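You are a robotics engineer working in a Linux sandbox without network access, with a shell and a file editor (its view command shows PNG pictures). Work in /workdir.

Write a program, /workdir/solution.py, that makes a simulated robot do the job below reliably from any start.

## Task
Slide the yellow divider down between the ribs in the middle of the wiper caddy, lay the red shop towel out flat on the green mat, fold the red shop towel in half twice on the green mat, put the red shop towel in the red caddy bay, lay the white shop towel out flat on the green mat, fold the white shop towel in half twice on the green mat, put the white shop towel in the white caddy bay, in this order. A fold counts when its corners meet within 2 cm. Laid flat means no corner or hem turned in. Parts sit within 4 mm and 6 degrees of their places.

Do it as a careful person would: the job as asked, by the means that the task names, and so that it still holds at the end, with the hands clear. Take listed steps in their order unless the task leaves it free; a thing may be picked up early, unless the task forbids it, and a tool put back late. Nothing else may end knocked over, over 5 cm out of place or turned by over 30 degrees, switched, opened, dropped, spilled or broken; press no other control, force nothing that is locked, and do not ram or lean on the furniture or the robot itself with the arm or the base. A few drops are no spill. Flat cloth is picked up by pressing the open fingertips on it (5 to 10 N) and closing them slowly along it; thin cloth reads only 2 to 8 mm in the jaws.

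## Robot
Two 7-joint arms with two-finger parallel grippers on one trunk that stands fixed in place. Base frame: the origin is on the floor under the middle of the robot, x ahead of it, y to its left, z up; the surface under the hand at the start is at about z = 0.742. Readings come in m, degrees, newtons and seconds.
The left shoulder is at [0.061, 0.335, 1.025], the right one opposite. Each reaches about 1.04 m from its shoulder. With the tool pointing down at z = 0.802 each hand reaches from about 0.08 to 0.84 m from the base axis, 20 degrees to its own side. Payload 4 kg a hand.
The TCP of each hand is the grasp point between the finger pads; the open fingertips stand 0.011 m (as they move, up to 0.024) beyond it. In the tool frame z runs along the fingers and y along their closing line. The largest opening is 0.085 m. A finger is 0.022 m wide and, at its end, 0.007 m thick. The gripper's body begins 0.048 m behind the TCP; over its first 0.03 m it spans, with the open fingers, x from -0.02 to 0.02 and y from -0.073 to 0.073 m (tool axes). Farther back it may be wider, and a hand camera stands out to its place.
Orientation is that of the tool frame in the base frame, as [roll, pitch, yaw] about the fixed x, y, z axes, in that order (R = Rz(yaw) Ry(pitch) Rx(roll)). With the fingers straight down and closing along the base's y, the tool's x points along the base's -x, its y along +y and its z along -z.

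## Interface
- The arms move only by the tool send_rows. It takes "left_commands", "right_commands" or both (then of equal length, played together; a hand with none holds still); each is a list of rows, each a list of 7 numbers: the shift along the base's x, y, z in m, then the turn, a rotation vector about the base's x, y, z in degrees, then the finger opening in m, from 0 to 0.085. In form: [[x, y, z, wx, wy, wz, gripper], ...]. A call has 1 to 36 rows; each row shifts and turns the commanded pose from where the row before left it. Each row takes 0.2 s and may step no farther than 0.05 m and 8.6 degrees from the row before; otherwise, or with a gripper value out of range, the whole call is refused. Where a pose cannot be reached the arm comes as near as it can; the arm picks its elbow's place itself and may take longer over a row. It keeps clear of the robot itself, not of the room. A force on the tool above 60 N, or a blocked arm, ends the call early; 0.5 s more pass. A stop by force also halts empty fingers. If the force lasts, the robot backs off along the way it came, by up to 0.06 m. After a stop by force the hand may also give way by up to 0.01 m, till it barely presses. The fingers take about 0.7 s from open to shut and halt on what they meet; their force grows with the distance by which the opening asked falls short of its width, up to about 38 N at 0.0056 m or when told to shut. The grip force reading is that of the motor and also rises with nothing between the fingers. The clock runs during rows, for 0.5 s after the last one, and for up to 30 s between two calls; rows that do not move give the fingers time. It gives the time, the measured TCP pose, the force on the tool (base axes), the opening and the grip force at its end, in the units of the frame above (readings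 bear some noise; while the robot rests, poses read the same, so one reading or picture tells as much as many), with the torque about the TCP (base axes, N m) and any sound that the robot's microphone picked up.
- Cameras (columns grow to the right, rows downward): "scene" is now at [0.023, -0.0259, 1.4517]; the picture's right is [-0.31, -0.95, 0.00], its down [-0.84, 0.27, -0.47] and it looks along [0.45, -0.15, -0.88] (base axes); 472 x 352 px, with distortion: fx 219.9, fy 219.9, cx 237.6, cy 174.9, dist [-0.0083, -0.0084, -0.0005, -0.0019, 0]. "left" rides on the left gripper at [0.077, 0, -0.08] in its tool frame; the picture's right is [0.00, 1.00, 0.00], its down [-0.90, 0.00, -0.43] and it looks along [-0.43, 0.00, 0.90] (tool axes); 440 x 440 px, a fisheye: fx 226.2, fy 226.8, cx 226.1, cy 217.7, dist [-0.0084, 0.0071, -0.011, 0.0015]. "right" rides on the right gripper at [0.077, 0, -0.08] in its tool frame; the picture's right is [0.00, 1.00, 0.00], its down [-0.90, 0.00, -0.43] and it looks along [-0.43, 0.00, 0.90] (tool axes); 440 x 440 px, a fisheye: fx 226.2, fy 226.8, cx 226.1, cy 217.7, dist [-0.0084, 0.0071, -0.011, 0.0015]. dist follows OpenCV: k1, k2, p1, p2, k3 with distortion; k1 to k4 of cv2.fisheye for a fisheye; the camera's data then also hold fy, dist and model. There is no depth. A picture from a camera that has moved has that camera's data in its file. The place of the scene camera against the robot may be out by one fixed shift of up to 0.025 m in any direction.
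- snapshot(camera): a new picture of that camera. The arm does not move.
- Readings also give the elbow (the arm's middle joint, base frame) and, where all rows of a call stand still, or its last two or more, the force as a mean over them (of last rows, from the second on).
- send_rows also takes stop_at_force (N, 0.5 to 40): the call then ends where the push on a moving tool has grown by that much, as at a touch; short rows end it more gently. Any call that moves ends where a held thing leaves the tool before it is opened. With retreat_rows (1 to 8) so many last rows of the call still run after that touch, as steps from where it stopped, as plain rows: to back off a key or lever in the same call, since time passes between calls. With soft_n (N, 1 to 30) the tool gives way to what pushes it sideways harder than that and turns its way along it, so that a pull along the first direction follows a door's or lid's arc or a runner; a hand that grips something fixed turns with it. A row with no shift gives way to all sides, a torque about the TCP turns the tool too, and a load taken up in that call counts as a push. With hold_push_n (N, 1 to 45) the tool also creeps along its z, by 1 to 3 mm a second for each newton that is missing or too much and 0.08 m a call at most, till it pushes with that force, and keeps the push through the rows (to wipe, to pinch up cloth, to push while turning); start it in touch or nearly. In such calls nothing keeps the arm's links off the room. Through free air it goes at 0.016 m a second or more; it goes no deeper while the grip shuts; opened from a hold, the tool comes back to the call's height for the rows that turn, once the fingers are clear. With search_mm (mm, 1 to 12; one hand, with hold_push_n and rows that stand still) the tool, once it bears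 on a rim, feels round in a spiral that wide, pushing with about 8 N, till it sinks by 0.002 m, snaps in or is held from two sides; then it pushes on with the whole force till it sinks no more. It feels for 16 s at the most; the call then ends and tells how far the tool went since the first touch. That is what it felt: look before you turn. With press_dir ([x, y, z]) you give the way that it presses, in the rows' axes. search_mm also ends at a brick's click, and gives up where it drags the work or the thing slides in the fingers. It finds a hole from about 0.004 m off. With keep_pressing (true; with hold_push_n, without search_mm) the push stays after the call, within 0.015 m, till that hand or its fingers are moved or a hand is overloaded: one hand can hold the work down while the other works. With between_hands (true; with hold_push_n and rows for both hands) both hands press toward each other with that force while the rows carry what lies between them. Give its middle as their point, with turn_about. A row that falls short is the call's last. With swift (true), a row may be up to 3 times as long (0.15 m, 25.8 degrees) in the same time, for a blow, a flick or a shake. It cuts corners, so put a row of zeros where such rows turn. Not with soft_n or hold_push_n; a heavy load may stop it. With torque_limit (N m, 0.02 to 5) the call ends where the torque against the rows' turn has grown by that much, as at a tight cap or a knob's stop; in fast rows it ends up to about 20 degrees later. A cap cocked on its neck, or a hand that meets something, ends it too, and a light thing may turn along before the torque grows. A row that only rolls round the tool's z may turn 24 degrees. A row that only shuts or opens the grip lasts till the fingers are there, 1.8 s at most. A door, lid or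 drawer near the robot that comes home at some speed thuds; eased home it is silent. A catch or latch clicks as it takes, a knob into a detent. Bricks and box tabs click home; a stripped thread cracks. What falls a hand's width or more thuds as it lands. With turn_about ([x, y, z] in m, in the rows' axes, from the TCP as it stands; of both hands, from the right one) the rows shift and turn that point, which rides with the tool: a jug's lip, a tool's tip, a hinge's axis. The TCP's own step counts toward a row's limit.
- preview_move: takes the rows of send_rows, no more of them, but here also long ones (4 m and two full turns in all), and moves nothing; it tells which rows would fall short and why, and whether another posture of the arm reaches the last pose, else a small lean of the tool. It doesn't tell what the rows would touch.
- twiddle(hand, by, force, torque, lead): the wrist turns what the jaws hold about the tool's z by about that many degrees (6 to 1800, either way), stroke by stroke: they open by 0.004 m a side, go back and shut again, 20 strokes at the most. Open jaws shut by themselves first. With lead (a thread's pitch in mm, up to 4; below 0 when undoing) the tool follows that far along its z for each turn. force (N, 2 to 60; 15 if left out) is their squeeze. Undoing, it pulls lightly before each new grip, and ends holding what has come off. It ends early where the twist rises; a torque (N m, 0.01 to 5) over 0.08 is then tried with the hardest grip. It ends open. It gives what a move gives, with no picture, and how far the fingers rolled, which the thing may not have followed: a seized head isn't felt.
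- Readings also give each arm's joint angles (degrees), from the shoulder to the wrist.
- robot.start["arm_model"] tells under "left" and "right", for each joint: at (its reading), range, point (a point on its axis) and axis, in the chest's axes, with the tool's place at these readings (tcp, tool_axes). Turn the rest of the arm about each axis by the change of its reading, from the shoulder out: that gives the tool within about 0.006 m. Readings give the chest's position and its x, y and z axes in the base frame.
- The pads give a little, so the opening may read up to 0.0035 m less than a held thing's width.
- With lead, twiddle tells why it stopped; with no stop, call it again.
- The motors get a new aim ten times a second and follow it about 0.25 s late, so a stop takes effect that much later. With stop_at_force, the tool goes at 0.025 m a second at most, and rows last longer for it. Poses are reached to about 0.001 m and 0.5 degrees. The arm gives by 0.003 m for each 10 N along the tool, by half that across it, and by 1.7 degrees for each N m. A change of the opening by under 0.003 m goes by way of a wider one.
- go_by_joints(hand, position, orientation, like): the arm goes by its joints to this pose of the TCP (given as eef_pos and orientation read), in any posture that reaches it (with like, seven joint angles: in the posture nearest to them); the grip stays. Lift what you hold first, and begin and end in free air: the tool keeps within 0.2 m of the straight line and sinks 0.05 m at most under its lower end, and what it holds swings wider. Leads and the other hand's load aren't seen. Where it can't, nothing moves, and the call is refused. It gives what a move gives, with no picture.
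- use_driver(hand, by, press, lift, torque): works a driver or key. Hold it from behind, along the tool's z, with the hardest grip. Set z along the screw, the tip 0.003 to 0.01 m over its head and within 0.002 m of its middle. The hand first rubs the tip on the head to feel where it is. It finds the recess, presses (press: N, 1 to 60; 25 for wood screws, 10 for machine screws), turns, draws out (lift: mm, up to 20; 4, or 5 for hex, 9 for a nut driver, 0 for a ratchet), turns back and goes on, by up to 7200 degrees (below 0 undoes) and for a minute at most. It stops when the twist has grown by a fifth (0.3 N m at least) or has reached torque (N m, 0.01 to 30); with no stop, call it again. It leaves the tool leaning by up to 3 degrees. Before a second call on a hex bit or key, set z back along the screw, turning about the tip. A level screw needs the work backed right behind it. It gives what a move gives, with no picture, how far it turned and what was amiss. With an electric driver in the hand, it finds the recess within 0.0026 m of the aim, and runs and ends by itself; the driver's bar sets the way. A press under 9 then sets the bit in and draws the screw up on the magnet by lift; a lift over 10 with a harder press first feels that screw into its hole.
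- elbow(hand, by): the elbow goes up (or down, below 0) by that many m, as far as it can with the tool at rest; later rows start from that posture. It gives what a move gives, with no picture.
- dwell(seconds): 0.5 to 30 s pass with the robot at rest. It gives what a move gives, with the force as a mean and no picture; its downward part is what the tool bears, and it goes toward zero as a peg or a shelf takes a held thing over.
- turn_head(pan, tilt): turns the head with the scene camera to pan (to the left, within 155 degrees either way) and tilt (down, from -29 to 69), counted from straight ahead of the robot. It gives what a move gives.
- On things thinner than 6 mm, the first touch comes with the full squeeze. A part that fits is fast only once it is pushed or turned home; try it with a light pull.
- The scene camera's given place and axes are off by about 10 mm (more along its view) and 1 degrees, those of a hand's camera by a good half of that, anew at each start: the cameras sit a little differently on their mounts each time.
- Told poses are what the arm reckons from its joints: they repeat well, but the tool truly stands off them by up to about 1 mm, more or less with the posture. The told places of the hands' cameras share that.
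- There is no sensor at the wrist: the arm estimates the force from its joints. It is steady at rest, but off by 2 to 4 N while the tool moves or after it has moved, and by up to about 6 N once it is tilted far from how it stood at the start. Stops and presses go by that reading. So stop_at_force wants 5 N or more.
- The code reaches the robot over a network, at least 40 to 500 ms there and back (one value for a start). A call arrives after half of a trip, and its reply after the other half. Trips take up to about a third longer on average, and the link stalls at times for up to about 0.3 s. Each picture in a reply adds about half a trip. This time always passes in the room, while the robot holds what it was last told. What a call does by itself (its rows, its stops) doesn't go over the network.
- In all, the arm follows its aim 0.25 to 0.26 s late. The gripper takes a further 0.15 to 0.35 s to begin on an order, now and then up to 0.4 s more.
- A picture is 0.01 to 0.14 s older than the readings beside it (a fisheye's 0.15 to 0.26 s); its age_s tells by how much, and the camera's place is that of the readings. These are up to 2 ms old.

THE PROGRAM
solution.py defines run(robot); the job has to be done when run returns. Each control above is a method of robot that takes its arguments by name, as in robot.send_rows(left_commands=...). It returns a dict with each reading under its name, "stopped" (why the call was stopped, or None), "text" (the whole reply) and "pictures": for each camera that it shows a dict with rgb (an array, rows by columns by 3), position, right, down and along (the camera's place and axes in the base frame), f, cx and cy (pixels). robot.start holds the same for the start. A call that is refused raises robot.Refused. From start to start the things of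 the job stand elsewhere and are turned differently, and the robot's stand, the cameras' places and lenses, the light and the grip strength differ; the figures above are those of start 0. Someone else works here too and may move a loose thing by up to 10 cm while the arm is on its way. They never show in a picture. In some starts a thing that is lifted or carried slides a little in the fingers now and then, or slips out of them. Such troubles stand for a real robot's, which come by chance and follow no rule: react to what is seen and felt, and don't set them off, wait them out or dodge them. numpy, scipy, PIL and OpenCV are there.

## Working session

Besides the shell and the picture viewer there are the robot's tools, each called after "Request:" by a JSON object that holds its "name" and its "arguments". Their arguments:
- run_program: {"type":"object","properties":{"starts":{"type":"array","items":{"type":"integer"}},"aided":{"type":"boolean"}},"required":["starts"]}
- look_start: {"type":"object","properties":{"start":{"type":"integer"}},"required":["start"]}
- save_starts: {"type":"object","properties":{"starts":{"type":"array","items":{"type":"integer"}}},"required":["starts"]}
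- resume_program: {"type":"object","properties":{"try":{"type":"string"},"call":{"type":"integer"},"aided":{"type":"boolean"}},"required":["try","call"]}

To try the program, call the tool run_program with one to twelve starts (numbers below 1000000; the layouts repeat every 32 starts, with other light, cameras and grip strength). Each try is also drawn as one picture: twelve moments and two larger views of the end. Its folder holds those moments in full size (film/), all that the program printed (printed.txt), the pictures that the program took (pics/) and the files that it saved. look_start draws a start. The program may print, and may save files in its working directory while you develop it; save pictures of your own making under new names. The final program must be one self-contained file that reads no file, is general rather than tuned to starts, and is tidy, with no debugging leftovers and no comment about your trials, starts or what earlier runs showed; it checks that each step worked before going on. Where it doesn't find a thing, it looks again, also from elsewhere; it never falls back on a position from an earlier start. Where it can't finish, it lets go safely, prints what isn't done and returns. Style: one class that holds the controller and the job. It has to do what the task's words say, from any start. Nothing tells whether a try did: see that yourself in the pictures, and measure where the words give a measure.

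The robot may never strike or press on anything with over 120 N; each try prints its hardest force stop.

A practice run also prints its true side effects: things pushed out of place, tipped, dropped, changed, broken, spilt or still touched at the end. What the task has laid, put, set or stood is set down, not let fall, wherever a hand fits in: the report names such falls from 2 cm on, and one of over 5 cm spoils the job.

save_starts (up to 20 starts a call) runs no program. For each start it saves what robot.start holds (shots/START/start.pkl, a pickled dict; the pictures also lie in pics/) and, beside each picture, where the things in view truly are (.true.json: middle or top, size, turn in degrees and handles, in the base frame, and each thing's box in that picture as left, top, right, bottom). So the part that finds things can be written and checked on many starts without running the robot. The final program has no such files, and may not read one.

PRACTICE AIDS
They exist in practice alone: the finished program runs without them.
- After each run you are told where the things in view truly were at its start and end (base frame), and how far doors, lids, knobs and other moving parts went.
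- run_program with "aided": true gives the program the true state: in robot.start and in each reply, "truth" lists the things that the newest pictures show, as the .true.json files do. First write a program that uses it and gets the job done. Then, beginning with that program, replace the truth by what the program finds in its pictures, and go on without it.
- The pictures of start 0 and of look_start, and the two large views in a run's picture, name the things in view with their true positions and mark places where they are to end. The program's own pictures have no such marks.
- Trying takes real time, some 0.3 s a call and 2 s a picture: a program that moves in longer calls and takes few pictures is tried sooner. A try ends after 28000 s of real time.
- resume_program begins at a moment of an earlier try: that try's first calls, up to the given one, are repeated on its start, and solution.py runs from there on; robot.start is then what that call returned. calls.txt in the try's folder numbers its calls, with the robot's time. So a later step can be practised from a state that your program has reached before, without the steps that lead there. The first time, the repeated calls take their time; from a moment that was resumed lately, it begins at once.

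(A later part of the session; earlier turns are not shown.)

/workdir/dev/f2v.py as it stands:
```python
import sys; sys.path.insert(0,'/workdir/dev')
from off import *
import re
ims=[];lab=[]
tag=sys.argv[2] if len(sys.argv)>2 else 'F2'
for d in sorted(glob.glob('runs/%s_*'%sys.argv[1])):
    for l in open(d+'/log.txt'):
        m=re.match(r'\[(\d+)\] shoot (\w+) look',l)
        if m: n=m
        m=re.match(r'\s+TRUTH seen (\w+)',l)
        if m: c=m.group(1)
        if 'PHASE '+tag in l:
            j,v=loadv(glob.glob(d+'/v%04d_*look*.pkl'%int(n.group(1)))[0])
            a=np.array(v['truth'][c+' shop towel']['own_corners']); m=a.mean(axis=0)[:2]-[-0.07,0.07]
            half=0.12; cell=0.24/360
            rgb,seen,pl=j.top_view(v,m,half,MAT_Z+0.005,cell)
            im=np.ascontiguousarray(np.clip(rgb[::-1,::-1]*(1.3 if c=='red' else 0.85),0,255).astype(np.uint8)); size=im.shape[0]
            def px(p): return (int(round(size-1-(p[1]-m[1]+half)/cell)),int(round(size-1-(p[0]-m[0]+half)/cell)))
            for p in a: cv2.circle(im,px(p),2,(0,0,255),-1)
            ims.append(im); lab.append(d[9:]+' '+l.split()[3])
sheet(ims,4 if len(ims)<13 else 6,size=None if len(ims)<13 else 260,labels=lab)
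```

```bash
cd /workdir && cat src/10_motion.py src/50_towel.py src/60_spread.py
```

```text
    # ------------------------------------------------------------------ poses

    @staticmethod
    def rotation(pose):
        lean = Rotation.from_rotvec([-pose[5], pose[4], 0.0], degrees=True)
        return lean * Rotation.from_euler("z", pose[3], degrees=True) * POINTING_DOWN

    @staticmethod
    def unit(degrees):
        return np.array([np.cos(np.radians(degrees)), np.sin(np.radians(degrees))])

    @staticmethod
    def bearing(vector):
        return float(np.degrees(np.arctan2(vector[1], vector[0])))

    @staticmethod
    def nearest_turn(angle, to, period=360.0):
        return angle + period * np.round((to - angle) / period)

    @staticmethod
    def altered(pose, by=(0.0, 0.0, 0.0), z=None, gap=None):
        pose = np.array(pose, float)
        pose[:len(by)] += by
        if z is not None:
            pose[2] = z
        if gap is not None:
            pose[6] = gap
        return pose

    def pose_of(self, at, rotation, near_yaw, gap):
        up = -rotation.apply([0.0, 0.0, 1.0])
        lean = np.degrees(np.arccos(np.clip(up[2], -1, 1))) * up[:2] / (np.hypot(*up[:2]) + 1e-12)
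        pose = np.r_[at, 0.0, lean, gap]
        yaw = (self.rotation(pose).inv() * rotation).as_rotvec(degrees=True)[2]
        pose[3] = self.nearest_turn(-yaw, near_yaw)
        return pose

    def measured(self, hand, near_yaw=None, gap=None):
        rotation = Rotation.from_euler("xyz", self.now[hand + "_orientation"], degrees=True)
        if near_yaw is None:
            near_yaw, gap = self.aim[hand][3], self.aim[hand][6]
        return self.pose_of(self.now[hand + "_eef_pos"], rotation, near_yaw, gap)

    @staticmethod
    def tipping(axis):
        """The least rotation that takes the vertical onto the line of this axis."""
        hinge = np.cross([0.0, 0.0, np.sign(axis[2])], axis)
        return Rotation.from_rotvec(hinge / np.sinc(np.arccos(min(abs(axis[2]), 1.0)) / np.pi))

    def turned(self, pose, turn, about):
        return self.pose_of(about + turn.apply(pose[:3] - about), turn * self.rotation(pose), pose[3], pose[6])

    def backed_off(self, pose, distance):
        return self.altered(pose, by=self.rotation(pose).apply([0.0, 0.0, -distance]))

    def shortfall(self, hand, pose):
        """The shift that brings the wrist of this pose into the range that the arm serves."""
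        arm = pose[:3] - self.rotation(pose).apply([0.0, 0.0, WRIST_TO_TCP]) - SHOULDER * [1.0, SIDE[hand], 1.0]
        length = np.linalg.norm(arm)
        return arm * (np.clip(length, *WRIST_RANGE) / length - 1.0)

    def overreach(self, hand, pose):
        return np.linalg.norm(self.shortfall(hand, pose))

    def within_reach(self, hand, pose):
        shift = self.shortfall(hand, pose)
        return self.altered(pose, by=shift * max(1.0 - 0.006 / (np.linalg.norm(shift) + 1e-9), 0.0))

    def reach(self, hand, at, yaw, gap, lean=(0.0, 0.0), pivot=FINGERTIP):
        """An upright hand at `at`, leaned as far as it takes about a point `pivot` below its TCP."""
        inward = SHOULDER[:2] * [1.0, SIDE[hand]] - np.asarray(at[:2])
        inward /= np.linalg.norm(inward)
        poses = []
        for more in sorted(range(-20, 46), key=abs):
            pose = np.r_[at, yaw, lean + more * inward, gap]
            pose[:3] -= self.rotation(pose).apply([0.0, 0.0, pivot]) + [0.0, 0.0, pivot]
            if not self.overreach(hand, pose):
                return pose
            poses.append(pose)
        return min(poses, key=lambda pose: self.overreach(hand, pose))

    def gap(self, hand):
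        return self.now[hand + "_finger_gap"]

    def force(self, hand):
        return np.array(self.now[hand + "_wrist_force"])

    # ------------------------------------------------------------------ moving

    def plan(self, legs):
        """Cuts legs into rows of poses. A leg holds a pose for each hand that moves, and may hold
        `step` (m a row), `rows` (the least number) and `ramp` (the opening changes gradually)."""
        hands = [hand for hand in HANDS if any(hand in leg for leg in legs)]
        tracks = {hand: [self.aim[hand]] for hand in hands}
        for leg in legs:
            ends = {hand: (tracks[hand][-1], leg.get(hand, tracks[hand][-1])) for hand in hands}
            count = leg.get("rows", 1)
            for start, end in ends.values():
                turn = abs(end[3] - start[3]) + np.linalg.norm(end[4:6] - start[4:6])
                count = max(count, np.linalg.norm(end[:3] - start[:3]) / leg.get("step", 0.042),
                            turn / 8.2)
            count = int(np.ceil(count))
            for hand, (start, end) in ends.items():
                for pose in np.linspace(start, end, count + 1)[1:]:
                    pose = self.within_reach(hand, pose) if hand in leg else pose
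                    tracks[hand].append(pose if leg.get("ramp") else self.altered(pose, gap=end[6]))
        return tracks

    def rows_of(self, track):
        return [[*map(float, end[:3] - start[:3]),
                 *map(float, (self.rotation(end) * self.rotation(start).inv()).as_rotvec(degrees=True)),
                 float(np.clip(end[6], 0.0, OPEN))] for start, end in zip(track, track[1:])]

    def attempt(self, *legs, **options):
        """Plays the legs, and tells whether they were played to their end."""
        tracks = self.plan(legs)
        for first in range(0, len(next(iter(tracks.values()))) - 1, 36):
            parts = {hand: track[first:first + 37] for hand, track in tracks.items()}
            rows = {hand + "_commands": self.rows_of(part) for hand, part in parts.items()}
            self.now = self.robot.send_rows(**rows, **options)
            cut = bool(self.now["stopped"]) or "out of reach" in self.now["text"]
            for hand, part in parts.items():
                self.follow(hand, part, cut, "hold_push_n" in options)
            if cut:
                return False
        return True

    def follow(self, hand, track, cut, pushed):
        """Keeps the aim in step with the robot's own commanded pose."""
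        if cut:
            here = np.array(self.now[hand + "_eef_pos"])
            rotation = Rotation.from_euler("xyz", self.now[hand + "_orientation"], degrees=True)
            reached = min(track, key=lambda pose: np.linalg.norm(pose[:3] - here)
                          + 0.1 * (self.rotation(pose) * rotation.inv()).magnitude())
            self.aim[hand] = self.measured(hand, reached[3], reached[6])
            return
        self.aim[hand] = track[-1].copy()
        actual = self.measured(hand)
        if pushed:
            self.aim[hand][2] = actual[2] - 0.0008 * self.force(hand)[2]
        elif np.linalg.norm(self.force(hand)) < 3.5:
            if np.linalg.norm(actual[:3] - self.aim[hand][:3]) > 0.002:
                self.aim[hand][:3] = actual[:3]
            if np.linalg.norm(actual[3:6] - self.aim[hand][3:6]) > 0.8:
                self.aim[hand][3:6] = actual[3:6]

    def move(self, *legs, **options):
        if not self.attempt(*legs, **options):
            raise RuntimeError(self.now["stopped"] or "a pose was out of reach")

    def parking(self, hand):
        """A pose out of the other arm's way."""
        return self.reach(hand, [0.45, 0.55 * SIDE[hand], MAT_Z + 0.27], 90.0 * SIDE[hand], OPEN)

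    def unwind(self, hand):
        """Parks the hand by way of its joints, which brings the arm into its roomiest posture."""
        pose = self.parking(hand)
        orientation = self.rotation(pose).as_euler("xyz", degrees=True)
        try:
            self.now = self.robot.go_by_joints(hand=hand, position=pose[:3].tolist(),
                                               orientation=orientation.tolist(), like=PARKED_JOINTS)
        except self.robot.Refused:
            return
        self.aim[hand] = self.measured(hand, pose[3], self.aim[hand][6])

    def fly(self, settle=0, **goals):
        """Takes empty hands to their goals, rising clear of the things on the table first."""
        for last in (False, True):
            low = [hand for hand in goals if self.aim[hand][2] < TRAVEL_Z - 0.01]
            legs = [{hand: self.altered(self.aim[hand], z=TRAVEL_Z) for hand in low}] if low else []
            legs.append({hand: self.altered(goal, z=max(goal[2], TRAVEL_Z)) for hand, goal in goals.items()})
            if any(goal[2] < TRAVEL_Z for goal in goals.values()):
                legs.append({**goals, "step": 0.03})
            if settle:
                legs.append({**goals, "rows": settle})
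            if self.attempt(*legs):
                return
            if last or self.now["stopped"]:
                raise RuntimeError(self.now["stopped"] or "a pose was out of reach")
            self.attempt({hand: self.altered(self.aim[hand], z=max(self.aim[hand][2], TRAVEL_Z + 0.08))
                          for hand in goals})
            for hand in goals:
                self.unwind(hand)


    # ------------------------------------------------------------------ seeing the towels

    def towel_in(self, view, colour):
        """The outline of the towel that lies on the table or the mat, or None."""
        cell = 0.002
        rgb, seen, places = self.top_view(view, self.on_mat(0.1, 0.15), 0.55, MAT_Z + 0.002, cell)
        bare = (self.mask_of(rgb, "table") | self.mask_of(rgb, "green")) & seen
        room = np.zeros(seen.shape, np.uint8)
        for patch in self.patches(cv2.erode(bare.astype(np.uint8), np.ones((3, 3))))[:1]:
            cv2.fillConvexPoly(room, cv2.convexHull(cv2.findNonZero(patch.astype(np.uint8))), 1)
        room = seen & (room > 0)
        if self.caddy is not None:
            away = self.unit(self.nearest_turn(self.caddy[2] + 90, self.bearing(self.caddy[:2] - self.mat[:2]), 180))
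            room &= self.outside_box(places - 0.15 * away, self.caddy, CADDY_SIZE + 0.3) > 0.006
        cloth = (self.mask_of(rgb, colour) & room).astype(np.uint8)
        cloth = cv2.morphologyEx(cloth, cv2.MORPH_CLOSE, np.ones((3, 3)))
        cloth &= cv2.dilate(cv2.erode(cloth, np.ones((5, 5))), np.ones((9, 9)))
        for patch in self.patches(cloth, 0.008 / cell ** 2):
            rim = (cv2.dilate(patch.astype(np.uint8), np.ones((9, 9))) > 0) & ~patch
            if bare[rim].mean() > 0.5 and cloth[patch].mean() > 0.75 and patch.sum() * cell ** 2 < 0.11:
                return self.outline_of(view, patch, places)
        return None

    def outline_of(self, view, patch, places):
        """The border of a patch of the top view, each point moved onto the edge in the picture."""
        contour = cv2.findContours(patch.astype(np.uint8), cv2.RETR_EXTERNAL, cv2.CHAIN_APPROX_NONE)[0][0]
        points = places[contour[:, 0, 1], contour[:, 0, 0]]
        along = np.roll(points, -3, axis=0) - np.roll(points, 3, axis=0)
        across = along[:, ::-1] * [1.0, -1.0] / (np.linalg.norm(along, axis=1, keepdims=True) + 1e-9)
        offsets = np.linspace(-0.007, 0.007, 29)
        probes = points[:, None] + offsets[:, None] * across[:, None]
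        rgb, _ = self.sample(view, np.dstack([probes, np.full(probes.shape[:2], MAT_Z + 0.002)]))
        near, far = rgb[:, :3].mean(axis=1), rgb[:, -3:].mean(axis=1)
        share = np.einsum("ijk,ik->ij", rgb - near[:, None], far - near) / (np.sum((far - near) ** 2, axis=1) + 1e-6)[:, None]
        shifts = [np.interp(0.5, np.maximum.accumulate(row), offsets) for row in share]
        return gaussian_filter1d(points + np.clip(shifts, -0.004, 0.004)[:, None] * across, 0.7, axis=0, mode="wrap")

    def locate_towel(self, colour, place=None, height=0.38):
        """The towel's outline, seen from above."""
        def finder(view):
            return self.towel_in(view, colour)

        if place is None:
            place = self.search(finder, colour + " towel", self.survey[::-1]).mean(axis=0)
        self.towel_view, outline = self.look_down_on(place, height, finder, colour + " towel")
        return outline

    @staticmethod
    def area_of(outline):
        return cv2.contourArea(np.float32(outline * 1000)) * 1e-6

    @staticmethod
    def depth_in(outline, point):
        """How far a point lies inside an outline."""
        return cv2.pointPolygonTest(np.float32(outline * 1000), (1000 * float(point[0]), 1000 * float(point[1])), True) / 1000

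    def corners_of(self, outline):
        """The largest quadrilateral in the outline's hull: far left, near left, near right, far right."""
        hull = outline[cv2.convexHull(np.float32(outline * 1000), returnPoints=False)[:, 0]]
        spans = hull[None] - hull[:, None]
        areas = spans[:, :, None, 0] * spans[:, None, :, 1] - spans[:, :, None, 1] * spans[:, None, :, 0]
        first, third = np.unravel_index(np.argmax(np.ptp(areas, axis=2)), areas.shape[:2])
        corners = hull[[first, np.argmin(areas[first, third]), third, np.argmax(areas[first, third])]]
        return max((np.roll(corners, -k, axis=0) for k in range(4)),
                   key=lambda c: (c[0] + c[1] - c[2] - c[3])[1] + (c[0] + c[3] - c[1] - c[2])[0])

    @staticmethod
    def sides_of(corners):
        return np.linalg.norm(corners - np.roll(corners, -1, axis=0), axis=1)

    def overhang(self, outline):
        """How far an outline stands out over the mat's edge."""
        return self.outside_box(outline, self.mat, MAT_SIZE).max()

    def tip_angles(self, outline):
        """The angle of the outline at each of its four corners; one that is turned in is blunt."""
        ahead, behind = np.roll(outline, 7, axis=0) - outline, np.roll(outline, -7, axis=0) - outline
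        cosines = np.sum(ahead * behind, axis=1) / np.linalg.norm(ahead, axis=1) / np.linalg.norm(behind, axis=1)
        return np.degrees(np.arccos([cosines[np.linalg.norm(outline - corner, axis=1) < 0.008].max()
                                     for corner in self.corners_of(outline)]))

    def unevenness(self, outline):
        """How far the outline is from the whole square on the mat; up to 1 the towel lies flat."""
        return max((TOWEL_SIDE - self.sides_of(self.corners_of(outline)).min()) / 0.017,
                   (TOWEL_SIDE - np.sqrt(self.area_of(outline))) / 0.011,
                   (self.tip_angles(outline).max() - 90) / 28, 0.7 + self.overhang(outline) / 0.01)

    # ------------------------------------------------------------------ pinching cloth

    def bite(self, outline, corner, outward, inward, tail):
        """Where the jaws' middle goes at a corner, with up to `tail` of cloth beyond the outer
        finger. The jaws close along `outward`, and `inward` leads from the corner along that hem."""
        offsets = np.arange(0.05, -0.15, -0.002)
        for aside in np.arange(0.009, 0.06, 0.003):
            on = np.array([self.depth_in(outline, corner + aside * inward + k * outward) > 0 for k in offsets])
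            hem = int(np.argmax(on))
            spare = 0.002 * np.argmin(np.r_[on[hem:], False]) - PINCH_GAP - 0.006
            if spare >= 0.005:
                return corner + (aside + 0.004) * inward + (offsets[hem] - min(tail, spare) - PINCH_GAP / 2) * outward
< truncated lines 285-338 >
...f"the {colour} towel was not where it had been seen")

    def set_down(self, poses):
        self.move({**{hand: self.altered(pose, by=[0.0, 0.0, 0.012]) for hand, pose in poses.items()}, "step": 0.02},
                  {**poses, "step": 0.006})

    def squeeze(self, grasps, push, drift=(0.0, 0.0)):
        """Shuts the jaws slowly while they press on the cloth, then eases off and grips firmly."""
        width = max(self.aim[hand][6] for hand in grasps)
        for settle in (4, 1, 1):
            gap = max(map(self.gap, grasps))
            legs = [{**self.raised(grasps, 0.0, gap), "rows": settle}]
            for left in np.linspace(gap, 0.0, max(int(gap / SQUEEZE_STEP), 1) + 1)[1:]:
                shift = np.r_[np.multiply(drift, (gap - left) / width), self.fingertip(left) - self.fingertip(gap)]
                legs.append({hand: self.altered(self.aim[hand], by=shift, gap=left) for hand in grasps})
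            if self.attempt(*legs, hold_push_n=push, press_dir=DOWN) or max(map(self.gap, grasps)) < 0.012:
                break
        self.take_hold(grasps)

    def take_hold(self, hands):
        """Eases the shut fingers off the mat and makes them grip firmly."""
        eased = {hand: self.altered(self.aim[hand], z=self.measured(hand)[2] + 0.001, gap=0.0) for hand in hands}
        self.let_go({**eased, "rows": 2})
        for _ in range(2):
            weak = [hand for hand in hands if self.now[hand + "_grasp_force"] < 13]
            if weak:
                self.attempt({hand: self.altered(eased[hand], gap=self.gap(hand) + 0.0032) for hand in weak},
                             {hand: eased[hand] for hand in weak})
        for hand in hands:
            self.aim[hand][6] = 0.0

    def holds_cloth(self, hand):
        return self.aim[hand][6] == 0.0 and self.gap(hand) > 0.0008

    def raised(self, hands, height, gap=None):
        return {hand: self.altered(self.aim[hand], by=[0.0, 0.0, height], gap=gap) for hand in hands}

    def carry(self, *legs):
        """Moves with cloth in the jaws, and checks that it is still there."""
        hands = [hand for hand in HANDS if any(hand in leg for leg in legs)]
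        if not self.attempt(*legs) or min(map(self.gap, hands)) < 0.0008:
            raise RuntimeError(self.now["stopped"] or "the cloth could not be carried there")

    def let_go(self, *legs, **options):
        """Plays legs in which the jaws give up the cloth, also past a stop for that very reason."""
        for leg in legs:
            if not self.attempt(leg, **options) and "left the tool" in (self.now["stopped"] or ""):
                self.attempt(leg, **options)

    # ------------------------------------------------------------------ spreading with one hand

    def towel_place(self):
        """Where on the mat a flat towel is best in reach of both hands."""
        return self.on_mat(np.clip((0.533 - self.mat[0]) / 3, -0.007, 0.007), np.clip(-self.mat[1] / 5, 0.0, 0.028))

    def tip_grasp(self, hand, outline, tip, outward, inward):
        outward = self.unit(self.bearing(outward))
        across = self.unit(self.nearest_turn(self.bearing(outward) + 90, self.bearing(inward), 180))
        yaws = [self.nearest_turn(self.bearing(outward) + 90, turn * SIDE[hand], 180) for turn in (80, 160)]
        return self.touching(hand, self.bite(outline, tip, outward, across, 0.006), yaws)

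    def drag(self, colour, outline):
        """Draws the towel onto the mat by its leading corner, which pulls the hems there straight."""
        middle = outline.mean(axis=0)
        hand = "left" if middle[1] > self.mat[1] - 0.03 else "right"
        lead = -SIDE[hand] * self.unit(self.mat[2] + 90)
        way = 1 if (middle - self.mat[:2]) @ self.unit(self.mat[2]) < 0.08 else -1
        ahead = way * self.unit(self.mat[2])
        corner = max(self.corners_of(outline), key=lambda point: point @ (ahead + lead))
        outward = self.unit(self.bearing(corner - middle)) + 0.7 * lead
        self.pinch(colour, outline, {hand: self.tip_grasp(hand, outline, corner, outward, -ahead)})
        self.carry({**self.raised([hand], 0.05), "step": 0.025})
        end = self.towel_place() + (0.09 - 0.015 * way) * ahead + 0.115 * lead
        entry = end - 0.235 * lead + np.clip((self.aim[hand][:2] - end) @ ahead, -0.2, 0.0) * ahead
        self.trail(hand, entry, 0.09, end)

    def shake_out(self, colour, outline, shunned):
        """Lifts the bunched towel by a tip till it hangs free, and trails it over the mat."""
        middle, choices = outline.mean(axis=0), []
        for hand, tip in itertools.product(HANDS, self.corners_of(outline)):
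            grasp = self.tip_grasp(hand, outline, tip, tip - middle, self.mat[:2] - tip)
            score = np.linalg.norm(tip - middle) + (tip - middle) @ [-0.1, 0.1] + 0.02 * SIDE[hand]
            score -= 20 * self.overreach(hand, grasp) + max(self.overhang(tip[None]), 0.0)
            score -= 0.1 * sum(np.linalg.norm(tip - place) < 0.03 for place in shunned)
            choices.append((score, hand, grasp, tip))
        _, hand, grasp, tip = max(choices, key=lambda choice: choice[0])
        shunned.append(tip)
        self.pinch(colour, outline, {hand: grasp})
        self.carry({**self.raised([hand], 0.15), "step": 0.03})
        self.hang_and_trail(hand)

    def hang_and_trail(self, hand):
        start, end = (0.26, -0.16) if hand == "left" else (-0.18, 0.21)
        left = self.unit(self.mat[2] + 90)
        self.trail(hand, self.towel_place() + start * left, 0.39, self.towel_place() + end * left)

    def trail(self, hand, entry, height, end):
        """Takes what the hand holds from over `entry` down to `end`, and lets it go there."""
        path = [[*entry, TOUCH_Z + height], [*(0.77 * end + 0.23 * entry), TOUCH_Z + 0.05], [*end, TOUCH_Z + 0.006]]
        self.attempt(*({hand: self.reach(hand, point, self.aim[hand][3], 0.0), "step": 0.035} for point in path))
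        if self.aim[hand][2] > TOUCH_Z + 0.03:
            self.attempt({hand: self.reach(hand, path[-1], self.aim[hand][3], 0.0), "step": 0.035})
        self.let_go({**self.raised([hand], 0.0, PINCH_GAP), "rows": 3})

    # ------------------------------------------------------------------ spreading with both hands

    @staticmethod
    def splay(spacing):
        """How far both hands lean apart at this spacing, so that their cameras stay clear."""
        return np.clip((0.235 - spacing) / 0.0034, 0.0, 24.0)

    def pair_places(self, ahead, spacing):
        middle = self.towel_place() + ahead * self.unit(self.mat[2])
        return {hand: middle + SIDE[hand] * spacing / 2 * self.unit(self.mat[2] + 90) for hand in HANDS}

    def pair_at(self, ahead, height, spacing, tilt=0.0):
        """Both hands side by side, `ahead` of the middle of the towel's place and this high over it."""
        yaws = {hand: self.mat[2] + 90 * SIDE[hand] for hand in HANDS}
        return {hand: self.reach(hand, [*at, TOUCH_Z + height], yaws[hand], 0.0,
                                 self.splay(spacing) * self.unit(yaws[hand]) + tilt * self.unit(self.mat[2]))
                for hand, at in self.pair_places(ahead, spacing).items()}

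    def spacing_of(self, poses):
        """The distance between the fingertips of both hands in these poses."""
        return np.linalg.norm((self.tip_of(poses["left"]) - self.tip_of(poses["right"]))[:2])

    def hem_grasps(self, outline, ends, way):
        """The pinches at the left and right ends of a far hem (way 1) or a near one (way -1)."""
        along = self.bearing(ends[0] - ends[1])
        places = [self.bite(outline, end, way * self.unit(along - 90), -SIDE[hand] * self.unit(along), TAIL)
                  for hand, end in zip(HANDS, ends)]
        splay = self.splay(np.linalg.norm(places[0] - places[1]))
        return {hand: self.touching(hand, at, [along - 90 + 90 * SIDE[hand]], liked=splay)
                for hand, at in zip(HANDS, places)}

    def choose_hem(self, outline, liked, shunned):
        """The way, the grasps and the middle of the edge that both hands can best take, or None."""
        choices = []
        for pair in itertools.combinations(self.corners_of(outline), 2):
            ends = np.array(sorted(pair, key=lambda point: -point[1]))
            along, length = self.bearing(ends[0] - ends[1]), np.linalg.norm(ends[0] - ends[1])
            if abs(along - 90) > 55 or length < 0.19 or self.overhang(ends) > 0.06:
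                continue
            beyond = (outline - ends[0]) @ self.unit(along - 90)
            way = 1 if beyond.max() < -beyond.min() else -1
            grasps = self.hem_grasps(outline, ends, way)
            tried = sum(np.linalg.norm(ends.mean(axis=0) - place) < 0.03 for place in shunned)
            if tried < 2 and self.spacing_of(grasps) > 0.16 and max(self.overreach(hand, grasps[hand]) for hand in HANDS) < 0.004:
                cost = abs(along - 90) / 45 + (way != liked) + abs(length - TOWEL_SIDE) / 0.05 + 0.5 * tried
                choices.append((cost + (way * beyond).max() / 0.05, way, grasps, ends.mean(axis=0)))
        return min(choices, key=lambda choice: choice[0])[1:] if choices else None

    def hang_and_lay(self, colour, outline, way, grasps):
        """Lifts the towel by two corners till it hangs free, draws it taut and lays it down."""
        spacing = self.spacing_of(grasps) - 0.012
        widest = TOWEL_SIDE - 0.023 if self.area_of(outline) > 0.8 * TOWEL_SIDE ** 2 else 0.36
        self.pinch(colour, outline, grasps)
        self.carry({**self.raised(HANDS, 0.03), "step": 0.015},
                   self.pair_at(0.0, 0.2, spacing), self.pair_at(-0.19 * way, 0.29, spacing), {"rows": 2})
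        if spacing < widest:
            self.attempt({**self.pair_at(-0.19 * way, 0.29, widest), "step": 0.003}, stop_at_force=7)
        spacing = self.spacing_of(self.aim) - 0.005
        tilt, retreat = LANDING
        self.carry({**self.pair_at(-0.19 * way, 0.26, spacing), "step": 0.02},
                   {**self.pair_at(0.02 * way, 0.055, spacing, -tilt * way), "step": 0.03},
                   {**self.pair_at((0.087 - TAIL + retreat) * way, TAIL + 0.004, spacing, -tilt * way), "step": 0.015},
                   {"rows": 1}, {**self.pair_at((0.087 - TAIL) * way, 0.003, spacing, -tilt * way), "step": 0.008})
        self.stroke_out(way, spacing)

    def stroke_out(self, way, spacing):
        """Presses the pinched hem on the mat and draws its pleat flat between the parting fingers."""
        def pressing(ahead, gap, wider=0.0):
            return {hand: self.touching(hand, at, [self.mat[2] + 90 * SIDE[hand]], gap, self.splay(spacing))
                    for hand, at in self.pair_places((ahead - TAIL) * way, spacing + wider).items()}

        self.carry(pressing(0.087, 0.0))
        self.attempt({**pressing(0.087, 0.0), "rows": 4}, {**pressing(0.125, 0.04, 0.003), "rows": 7, "ramp": True},
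                     {**pressing(0.142, 0.068, 0.005), "rows": 6, "ramp": True}, {"rows": 2}, hold_push_n=7)
        self.let_go({**self.raised(HANDS, 0.03, 0.068), "step": 0.015})

    def pull_apart(self, ends, length):
        """Presses a fingertip on each end of a diagonal and draws it out to this length."""
        along = self.unit(self.bearing(ends[0] - ends[1]))
        stroke = (length - np.linalg.norm(ends[0] - ends[1])) / 2

        def tips(out, height=0.0):
            return {hand: self.reach(hand, [*(end + SIDE[hand] * (out - 0.033) * along), TOUCH_Z + height], 90 * SIDE[hand], 0.0)
                    for hand, end in zip(HANDS, ends)}

        self.fly(**tips(0.0, 0.025))
        self.move({**tips(0.0), "step": 0.01})
        self.attempt({**tips(0.0), "rows": 4}, {**tips(stroke + 0.003), "step": 0.003}, {"rows": 1},
                     hold_push_n=8, press_dir=DOWN)
        self.move({**tips(stroke, -0.002)}, {**tips(stroke, 0.03), "step": 0.01})

    def set_skew(self, colour, outline, skew):
        """Draws out one diagonal of the flat towel, so that the one from the far left is longer than the
        other by `skew`; gives the new outline."""
        corners = self.corners_of(outline)
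        lengths = np.linalg.norm(corners[:2] - corners[2:], axis=1)
        missing = skew - (lengths[0] - lengths[1])
        if abs(missing) < 0.007:
            return outline
        self.pull_apart(corners[[0, 2] if missing > 0 else [1, 3]], 0.424 + np.sign(missing) * skew / 2)
        outline = self.locate_towel(colour, outline.mean(axis=0))
        if not self.is_folded(outline, 0):
            raise RuntimeError(f"the {colour} towel no longer lay flat")
        return outline

    def give_up_cloth(self):
        """Lays down on the mat whatever cloth the hands hold, and opens them."""
        holding = [hand for hand in HANDS if self.holds_cloth(hand)]
        raised = [hand for hand in holding if self.aim[hand][2] > TOUCH_Z + 0.05]
        if len(raised) == 1:
            hand, other = raised[0], OTHER[raised[0]]
            self.attempt({other: self.altered(self.aim[other], z=max(self.aim[other][2], TRAVEL_Z), gap=OPEN)})
            self.attempt({other: self.parking(other)})
            self.hang_and_trail(hand)
        elif raised:
            shift = self.towel_place() - (self.aim["left"][:2] + self.aim["right"][:2]) / 2
            self.attempt({**{hand: self.altered(self.aim[hand], by=shift, z=TOUCH_Z + 0.02) for hand in HANDS}, "step": 0.03})
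        self.let_go({**{hand: self.altered(self.aim[hand], gap=max(self.aim[hand][6], PINCH_GAP))
                        for hand in HANDS}, "rows": 3})

    def spread(self, colour, outline):
        """Lays the towel out flat on the mat and gives its outline."""
        shunned, best, idle, way = [], 0.0, 0, 1
        for turn in range(24):
            if self.unevenness(outline) < min(1.0 + 0.05 * max(turn - 3, 0), 1.15):
                return outline
            openness = self.area_of(outline) / TOWEL_SIDE ** 2
            idle = 0 if openness > min(best + 0.03, 0.75) else idle + 1
            best = max(best, openness)
            hem = self.choose_hem(outline, way, shunned) if idle < 4 else None
            try:
                if hem is not None:
                    shunned.append(hem[2])
                    self.hang_and_lay(colour, outline, *hem[:2])
                elif self.overhang(outline.mean(axis=0)[None]) > 0.0:
                    self.drag(colour, outline)
                else:
                    best = 0.0
                    self.shake_out(colour, outline, shunned)
                place, way, shunned = self.towel_place(), 1 if hem is None else -hem[0], []
            except RuntimeError as trouble:
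                print(f"Spreading the {colour} towel again: {trouble}")
                self.give_up_cloth()
                place = outline.mean(axis=0)
            outline = self.locate_towel(colour, place)
        raise RuntimeError(f"the {colour} towel could not be laid flat")
```

```bash
cd /workdir && cat src/20_camera.py; sed -n 1,116p src/40_divider.py
```

```text
    # ------------------------------------------------------------------ cameras

    def shoot(self, camera):
        return self.view_of(camera, self.robot.snapshot(camera=camera)["pictures"][camera])

    def view_of(self, camera, picture):
        """A picture with its camera's place, the pixels that show the room, and their tints."""
        view = dict(picture, camera=camera,
                    axes=np.array([picture["right"], picture["down"], picture["along"]], float))
        rgb = cv2.GaussianBlur(np.asarray(picture["rgb"], np.float32), (0, 0), 0.7)
        rows, columns = np.indices(rgb.shape[:2])
        free = np.ones(rgb.shape[:2], bool)
        if camera != "scene":
            aside, gap = np.abs(columns - picture["cx"]), self.gap(camera)
            free = (rows < 243) | ((aside < max(1300 * gap - 50, 600 * gap - 8)) & (rows < 345))
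            free |= (aside > 48 + 950 * gap) & (rows < 285)
            free &= np.hypot(columns - picture["cx"], rows - picture["cy"]) < 240
        free[:2], free[-2:], free[:, :2], free[:, -2:] = False, False, False, False
        view["image"], view["free"] = rgb, free
        view["table"] = self.table_colour(view)
        return view

    @staticmethod
    def tint(rgb):
        logs = np.log(np.maximum(rgb, 0.0) + 3.0)
        return logs[..., [0, 2]] - logs[..., [1]]

    def table_colour(self, view):
        """The table top's colour in this picture, the reference for all other colours."""
        rgb = view["image"][view["free"] & (view["image"][..., 1] > 50)]
        tints, centre = self.tint(rgb), TABLE_TINT
        for radius in (0.2, 0.12, 0.08):
            near = np.linalg.norm(tints - centre, axis=1) < radius
            if near.sum() < 200:
                return 130.0 * np.exp([centre[0], 0.0, centre[1]])
            centre = np.median(tints[near], axis=0)
        return np.median(rgb[near], axis=0)

    def placed(self, view, error=None):
        """The camera's place and axes, with the error of its mount taken out."""
        if error is None:
            error = self.mount_error.get(view["camera"], np.zeros(6))
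        return (view["position"] + error[:3] @ view["axes"],
                Rotation.from_rotvec(error[3:]).as_matrix() @ view["axes"])

    def project(self, view, points):
        position, axes = self.placed(view)
        x, y, z = np.moveaxis((np.asarray(points, float) - position) @ axes.T, -1, 0)
        k = view["dist"]
        if view["model"] == "fisheye":
            radius = np.hypot(x, y) + 1e-12
            angle = np.arctan2(radius, z)
            scale = angle * np.polyval([k[3], k[2], k[1], k[0], 1.0], angle ** 2) / radius
        else:
            z = np.maximum(z, 1e-6)
            scale = np.polyval([k[1], k[0], 1.0], np.minimum((x * x + y * y) / z ** 2, 2.5)) / z
        return np.stack([view["cx"] + view["f"] * x * scale, view["cy"] + view["fy"] * y * scale], -1)

    def rays(self, view, pixels, error=None):
        """The place of a hand's camera and the directions in which it sees these pixels."""
        position, axes = self.placed(view, error)
        offset = (np.asarray(pixels, float) - [view["cx"], view["cy"]]) / [view["f"], view["fy"]]
        radius = np.linalg.norm(offset, axis=-1, keepdims=True) + 1e-12
        angle, k = radius, view["dist"]
        for _ in range(5):
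            angle = radius / np.polyval([k[3], k[2], k[1], k[0], 1.0], angle ** 2)
        return position, np.concatenate([offset / radius * np.sin(angle), np.cos(angle)], -1) @ axes

    def on_level(self, view, pixels, z, error=None):
        position, directions = self.rays(view, pixels, error)
        return position[:2] + directions[..., :2] * (z - position[2]) / directions[..., 2:]

    @staticmethod
    def read(view, pixels):
        """Colours (over the table's) at a 2D array of pixels, and where they show the room."""
        u, v = np.moveaxis(pixels.astype(np.float32), -1, 0)
        rgb = cv2.remap(view["image"], u, v, cv2.INTER_LINEAR)
        seen = cv2.remap(view["free"].astype(np.uint8), u, v, cv2.INTER_NEAREST) > 0
        return rgb * (130.0 / view["table"]), seen

    def sample(self, view, points):
        return self.read(view, self.project(view, points))

    def top_view(self, view, centre, half, z, cell):
        """The picture as a map of the level z: its colours, what is seen, and the cells' places."""
        steps = np.arange(-half, half, cell)
        places = np.stack(np.meshgrid(centre[0] + steps, centre[1] + steps, indexing="ij"), -1)
        rgb, seen = self.sample(view, np.dstack([places, np.full(places.shape[:2], z)]))
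        return rgb, seen, places

    def mask_of(self, rgb, colour):
        tints = self.tint(rgb)
        nearest = np.argmin([np.linalg.norm(tints - tint, axis=-1) for _, tint in TINTS], axis=0)
        return np.array([name == colour for name, _ in TINTS])[nearest] & (rgb.max(axis=-1) > 40)

    @staticmethod
    def patches(mask, least=1):
        """The connected parts of a mask with their holes filled, the largest first."""
        contours, _ = cv2.findContours(mask.astype(np.uint8), cv2.RETR_EXTERNAL, cv2.CHAIN_APPROX_NONE)
        contours = sorted((c for c in contours if cv2.contourArea(c) >= least),
                          key=cv2.contourArea, reverse=True)
        return [cv2.drawContours(np.zeros(mask.shape, np.uint8), [c], -1, 1, -1) > 0 for c in contours]

    def box_of(self, points, near_turn=0.0):
        """Middle, size and turn of the least rectangle round the points, turned about as given."""
        _, _, turn = cv2.minAreaRect(np.asarray(points, np.float32) * 1000)
        turn = self.nearest_turn(turn, near_turn, 90.0)
        axes = np.array([self.unit(turn), self.unit(turn + 90)])
        low, high = (points @ axes.T).min(axis=0), (points @ axes.T).max(axis=0)
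        return (low + high) / 2 @ axes, high - low, turn

    def sharpen(self, view, pixels, across):
        """Moves pixels along `across` onto the edge there. Gives those that lie on a clear edge,
        and the colours beyond it."""
        across = across / (np.linalg.norm(across, axis=1, keepdims=True) + 1e-12)
        offsets = np.linspace(-4.0, 4.0, 33)
        rgb, seen = self.read(view, pixels[:, None] + offsets[:, None] * across[:, None])
        near, far = rgb[:, :4].mean(axis=1), rgb[:, -4:].mean(axis=1)
        contrast = np.linalg.norm(far - near, axis=1)
        clear = seen.all(axis=1) & (contrast > 25)
        share = np.einsum("ijk,ik->ij", rgb - near[:, None], far - near)[clear] / contrast[clear, None] ** 2
        crossing = [np.interp(0.5, np.maximum.accumulate(row), offsets) for row in share]
        return pixels[clear] + np.reshape(crossing, (-1, 1)) * across[clear], far[clear]

    def border(self, view, mask, every=1):
        """The pixels on the outer border of a mask of the picture, and the colours beyond them."""
        contours, _ = cv2.findContours(mask.astype(np.uint8), cv2.RETR_EXTERNAL, cv2.CHAIN_APPROX_NONE)
        pixels = [contour[::every, 0] for contour in contours if len(contour) > 12]
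        if not pixels:
            return np.zeros((0, 2)), np.zeros((0, 3))
        u, v = np.vstack(pixels).T
        down, right = np.gradient(cv2.GaussianBlur(mask.astype(np.float32), (0, 0), 2.0))
        return self.sharpen(view, np.stack([u, v], -1).astype(float), -np.stack([right[v, u], down[v, u]], -1))

    def coloured(self, view, colour):
        """The mask of the picture's pixels that have this colour."""
        return self.mask_of(view["image"] * (130.0 / view["table"]), colour) & view["free"]

    def outside_box(self, points, box, size):
        """How far level points lie outside a rectangle (x, y, turn); below 0 inside it."""
        axes = np.array([self.unit(box[2]), self.unit(box[2] + 90)])
        return (np.abs((points - box[:2]) @ axes.T) - np.asarray(size) / 2).max(axis=-1)

    def looking_at(self, hand, target, height, yaw=None):
        """The pose whose camera stands `height` above the mat's level, over the target."""
        yaw = 90.0 * SIDE[hand] if yaw is None else yaw
        at = np.asarray(target[:2]) + (0.077 - 0.03 * height) * self.unit(yaw)
        return self.reach(hand, [*at, MAT_Z + height - 0.08], yaw, OPEN, pivot=height - 0.08)

    def look(self, hand, pose):
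        self.fly(settle=2, **{hand: pose, OTHER[hand]: self.parking(OTHER[hand])})
        return self.shoot(hand)


    # ------------------------------------------------------------------ seeing caddy and divider

    def caddy_in(self, view):
        """The caddy's middle and the bearing of its red bay, from the bays' labels, or None."""
        cell = 0.004
        rgb, seen, places = self.top_view(view, self.mat, 0.72, CADDY_FLOOR_Z, cell)
        pale = self.mask_of(rgb, "white") & seen
        bare = (self.mask_of(rgb, "table") | self.mask_of(rgb, "green")) & seen
        for patch in self.patches(self.mask_of(rgb, "red") & seen, 0.3 * LABEL_SIZE.prod() / cell ** 2):
            rim = (cv2.dilate(patch.astype(np.uint8), np.ones((7, 7))) > 0) & ~patch & seen
            middle, _, turn = self.box_of(places[patch])
            scores = {}
            for way in turn + 90.0 * np.arange(4):
                other = np.r_[middle - 1.8 * BAY_OFFSET * self.unit(way), way]
                area = self.outside_box(places, other, (0.16, 0.08)) < 0
                scores[way] = np.mean((pale & (rgb[..., 1] > 140))[area]) - 5 * np.mean(bare[area])
            way = max(scores, key=scores.get)
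            if pale[rim].mean() > 0.5 and scores[way] > 0.15:
                along = places[patch] @ self.unit(way)
                back = middle @ self.unit(way) - along.min() + BAY_OFFSET - LABEL_SIZE[0] / 2
                return np.r_[middle - back * self.unit(way), way]
        return None

    def fit_caddy(self, view, caddy):
        """Refines the caddy's pose on the edges of its labels, seen from above."""
        def off_label(points, guess):
            return np.min([self.outside_box(points, guess[:3] + np.r_[bay * self.unit(guess[2]), 0.0],
                                            LABEL_SIZE + guess[3]) for bay in (-BAY_OFFSET, BAY_OFFSET)], axis=0)

        guess = np.r_[caddy, 0.0]
        pixels, _ = self.border(view, self.coloured(view, "red"), every=2)
        for span in (0.03, 0.004, 0.002):
            points = self.on_level(view, pixels, CADDY_FLOOR_Z)
            points = points[np.abs(off_label(points, guess)) < span]
            if len(points) < 40:
                raise RuntimeError("the caddy's labels were not seen well")
            guess = least_squares(lambda x: 1000 * np.r_[off_label(points, x), 3.0 * x[3]], guess,
                                  loss="soft_l1", f_scale=0.3, x_scale="jac").x
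            pixels = self.label_edges(view, guess[:3])
        return guess[:3]

    def label_edges(self, view, caddy):
        spots, ways = [], []
        for bay, side in itertools.product((-BAY_OFFSET, BAY_OFFSET), range(4)):
            outward, along = self.unit(caddy[2] + 90 * side), self.unit(caddy[2] + 90 * side + 90)
            if side % 2 or outward @ self.unit(caddy[2]) * bay < 0:
                middle = caddy[:2] + bay * self.unit(caddy[2]) + outward * LABEL_SIZE[side % 2] / 2
                for offset in np.linspace(-0.075, 0.075, 15 if side % 2 else 50):
                    spots.append([*(middle + offset * along), CADDY_FLOOR_Z])
                    ways.append([*(0.001 * outward), 0.0])
        pixels = self.project(view, spots)
        pixels, beyond = self.sharpen(view, pixels, self.project(view, np.add(spots, ways)) - pixels)
        return pixels[~self.mask_of(beyond, "yellow")]

    @staticmethod
    def off_divider(plate, position, directions):
        """The angles by which sight lines pass outside the divider. A plate is its middle and its
        rotation, whose axes run along its length, its thickness and its height."""
        sights = plate[0] + plate[1].apply(DIVIDER_CORNERS) - position
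        normals = np.cross(sights[:, None], sights[None])[~np.eye(8, dtype=bool)]
        normals /= np.linalg.norm(normals, axis=1, keepdims=True) + 1e-15
        return (directions @ normals[(normals @ sights.T < 1e-9).all(axis=1)].T).max(axis=-1)

    def fit_divider(self, views, plate, slack):
        """Fits the plate to the yellow outlines; `slack` tells how freely it shifts and turns along
        its axes. Gives the plate and the least share by which it covers the yellow of a picture."""
        def moved(x):
            return plate[0] + plate[1].apply(x[:3] * slack[:3]), \
                plate[1] * Rotation.from_rotvec(x[3:6] * slack[3:], degrees=True)

        def misfit(x):
            return np.concatenate([*(views[0]["f"] * self.off_divider(moved(x), *edge) - x[6] for edge in edges), x])

        pixels = np.dstack(np.indices(views[0]["free"].shape)[::-1])
        grids, yellows, edges = [self.rays(view, pixels[::2, ::2]) for view in views], [], []
        for view, grid in zip(views, grids):
            near = np.kron(self.off_divider(plate, *grid) < 0.2, np.ones((2, 2), bool))
            yellows.append(self.coloured(view, "yellow") & near[:len(pixels), :pixels.shape[1]])
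            border, beyond = self.border(view, yellows[-1])
            edges.append(self.rays(view, border[beyond.max(axis=1) > 75]))
            if len(edges[-1][1]) < 40:
                return plate, 0.0
        fitted, shares = moved(least_squares(misfit, np.zeros(7), loss="soft_l1", f_scale=0.4, max_nfev=60).x), []
        for view, grid, yellow in zip(views, grids, yellows):
            shown = (view["free"] & (yellow | ((view["image"] * (130.0 / view["table"])).max(axis=-1) > 75)))[::2, ::2]
            model = (view["f"] * self.off_divider(fitted, *grid) < 1.0) & shown
            shares.append((model & yellow[::2, ::2]).sum() / (model | yellow[::2, ::2]).sum())
        return fitted, min(shares)

    def divider_in(self, view):
        """The divider's plate as far as one picture tells it, or None."""
        cell = 0.003
        rgb, seen, places = self.top_view(view, self.mat, 0.66, SEATED_Z, cell)
        for patch in self.patches(self.mask_of(rgb, "yellow") & seen, 20)[:2]:
            middle, size, turn = self.box_of(places[patch])
            turn += 90.0 * (size[1] > size[0])
            for roll, end in itertools.product((0.0, 90.0), (0.0, -0.5, 0.5)):
                at = np.r_[middle + end * (DIVIDER_SIZE[0] - size.max()) * self.unit(turn), SEATED_Z]
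                guess = at, Rotation.from_euler("xz", [roll, turn], degrees=True)
                plate, share = self.fit_divider([view], guess, LOOSE * [1.0, 1.0, 0.3, 1.0, 1.0, 1.0])
                if share > 0.7 and abs(plate[0][2] - SEATED_Z) < 0.05:
                    return plate
        return None

    def divider_between(self, views, rough):
        """The divider's plate, however it stands or lies, from two pictures."""
        guesses = [(rough[0], rough[1] * Rotation.from_euler("x", roll, degrees=True)) for roll in (0, 45, 90, 135)]
        plate, _ = max((self.fit_divider(views, guess, LOOSE) for guess in guesses), key=lambda fit: fit[1])
        plate, share = self.fit_divider(views, plate, LOOSE)
        if share < 0.6:
            raise RuntimeError("the divider was not seen well")
        tip = self.tipping(plate[1].as_matrix()[:, 2])
        if tip.magnitude() < np.radians(5) and abs(plate[0][2] - SEATED_Z) < 0.006:
            return np.r_[plate[0][:2], SEATED_Z], tip.inv() * plate[1]
        return plate
```

```bash
cd /workdir && sed -n 14,72p src/60_spread.py; python3 dev/f2v.py 095
```

```text
        return corner + 0.025 * (inward - outward)

    @staticmethod
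    def fingertip(gap):
        """How far the fingertips stand beyond the TCP at this opening."""
        return FINGERTIP - 0.013 * (gap / OPEN) ** 2.5

    def tip_of(self, pose):
        return pose[:3] + self.rotation(pose).apply([0.0, 0.0, self.fingertip(pose[6])])

    def touching(self, hand, at, yaws, gap=PINCH_GAP, liked=0.0, tilt=(0.0, 0.0)):
        """The pose that sets both fingertips down at `at`. To reach it the hand may lean, but only
        about the jaws' closing line, since both fingers have to bear on the cloth."""
        poses = []
        for lean, yaw in itertools.product(sorted(range(-30, 46, 3), key=lambda lean: abs(lean - liked)), yaws):
            pose = np.r_[at, MAT_Z + 0.003, yaw, lean * self.unit(yaw) + tilt, gap]
            pose[:3] -= self.rotation(pose).apply([0.0, 0.0, self.fingertip(gap)])
            edge = np.clip(lean / 10, -1, 1) * FINGER_WIDTH / 2 * np.cos(np.radians(lean))
            pose[:3] += np.r_[-0.6 * edge * self.unit(yaw), FINGER_WIDTH / 2 * abs(np.sin(np.radians(lean)))]
            poses.append(pose)
        return min(poses, key=lambda pose: max(self.overreach(hand, pose), 0.003))

    def still_there(self, hand, colour, outline):
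        """Whether the hand's camera sees the towel where its outline was."""
        rgb, seen, places = self.top_view(self.shoot(hand), self.aim[hand], 0.09, MAT_Z + 0.006, 0.004)
        depth = np.apply_along_axis(lambda point: self.depth_in(outline, point), 2, places)
        bare = (self.mask_of(rgb, "table") | self.mask_of(rgb, "green"))[seen & (depth > 0.008)]
        cloth = self.mask_of(rgb, colour)[seen & (depth < -0.015) & (depth > -0.03)]
        return bare.sum() <= 0.1 * bare.size and cloth.sum() <= 0.35 * cloth.size

    def pinch(self, colour, outline, grasps, push=8.0, drift=(0.0, 0.0)):
        self.hover(colour, outline, grasps)
        self.take_up(outline, grasps, push, drift)

    def take_up(self, outline, grasps, push=8.0, drift=(0.0, 0.0)):
        """Presses the open fingertips of one or both hands on the cloth and draws them together.
        A hand that stays empty tries once more, farther in and harder."""
        self.set_down(grasps)
        self.squeeze(grasps, push, drift)
        again = {hand: self.altered(pose, by=0.006 * self.unit(self.bearing(outline.mean(axis=0) - pose[:2])))
                 for hand, pose in grasps.items() if self.gap(hand) < 0.001}
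        if again:
            self.let_go({**self.raised(again, 0.02), "step": 0.02},
                        {**{hand: self.altered(pose, by=[0.0, 0.0, 0.02]) for hand, pose in again.items()}, "rows": 3})
            self.set_down(again)
            self.squeeze(again, push + 4, drift)
        if min(map(self.gap, grasps)) < 0.001:
            raise RuntimeError("a pinch caught nothing")

    def hover(self, colour, outline, poses):
        """Brings the hands over these poses, and looks whether the towel has been moved meanwhile."""
        self.fly(settle=1, **{hand: self.backed_off(poses[hand], 0.06) if hand in poses else self.parking(hand) for hand in HANDS})
        if not self.still_there(next(iter(poses)), colour, outline):
            raise RuntimeError(f"the {colour} towel was not where it had been seen")

    def set_down(self, poses):
        self.move({**{hand: self.altered(pose, by=[0.0, 0.0, 0.012]) for hand, pose in poses.items()}, "step": 0.02},
                  {**poses, "step": 0.006})
```

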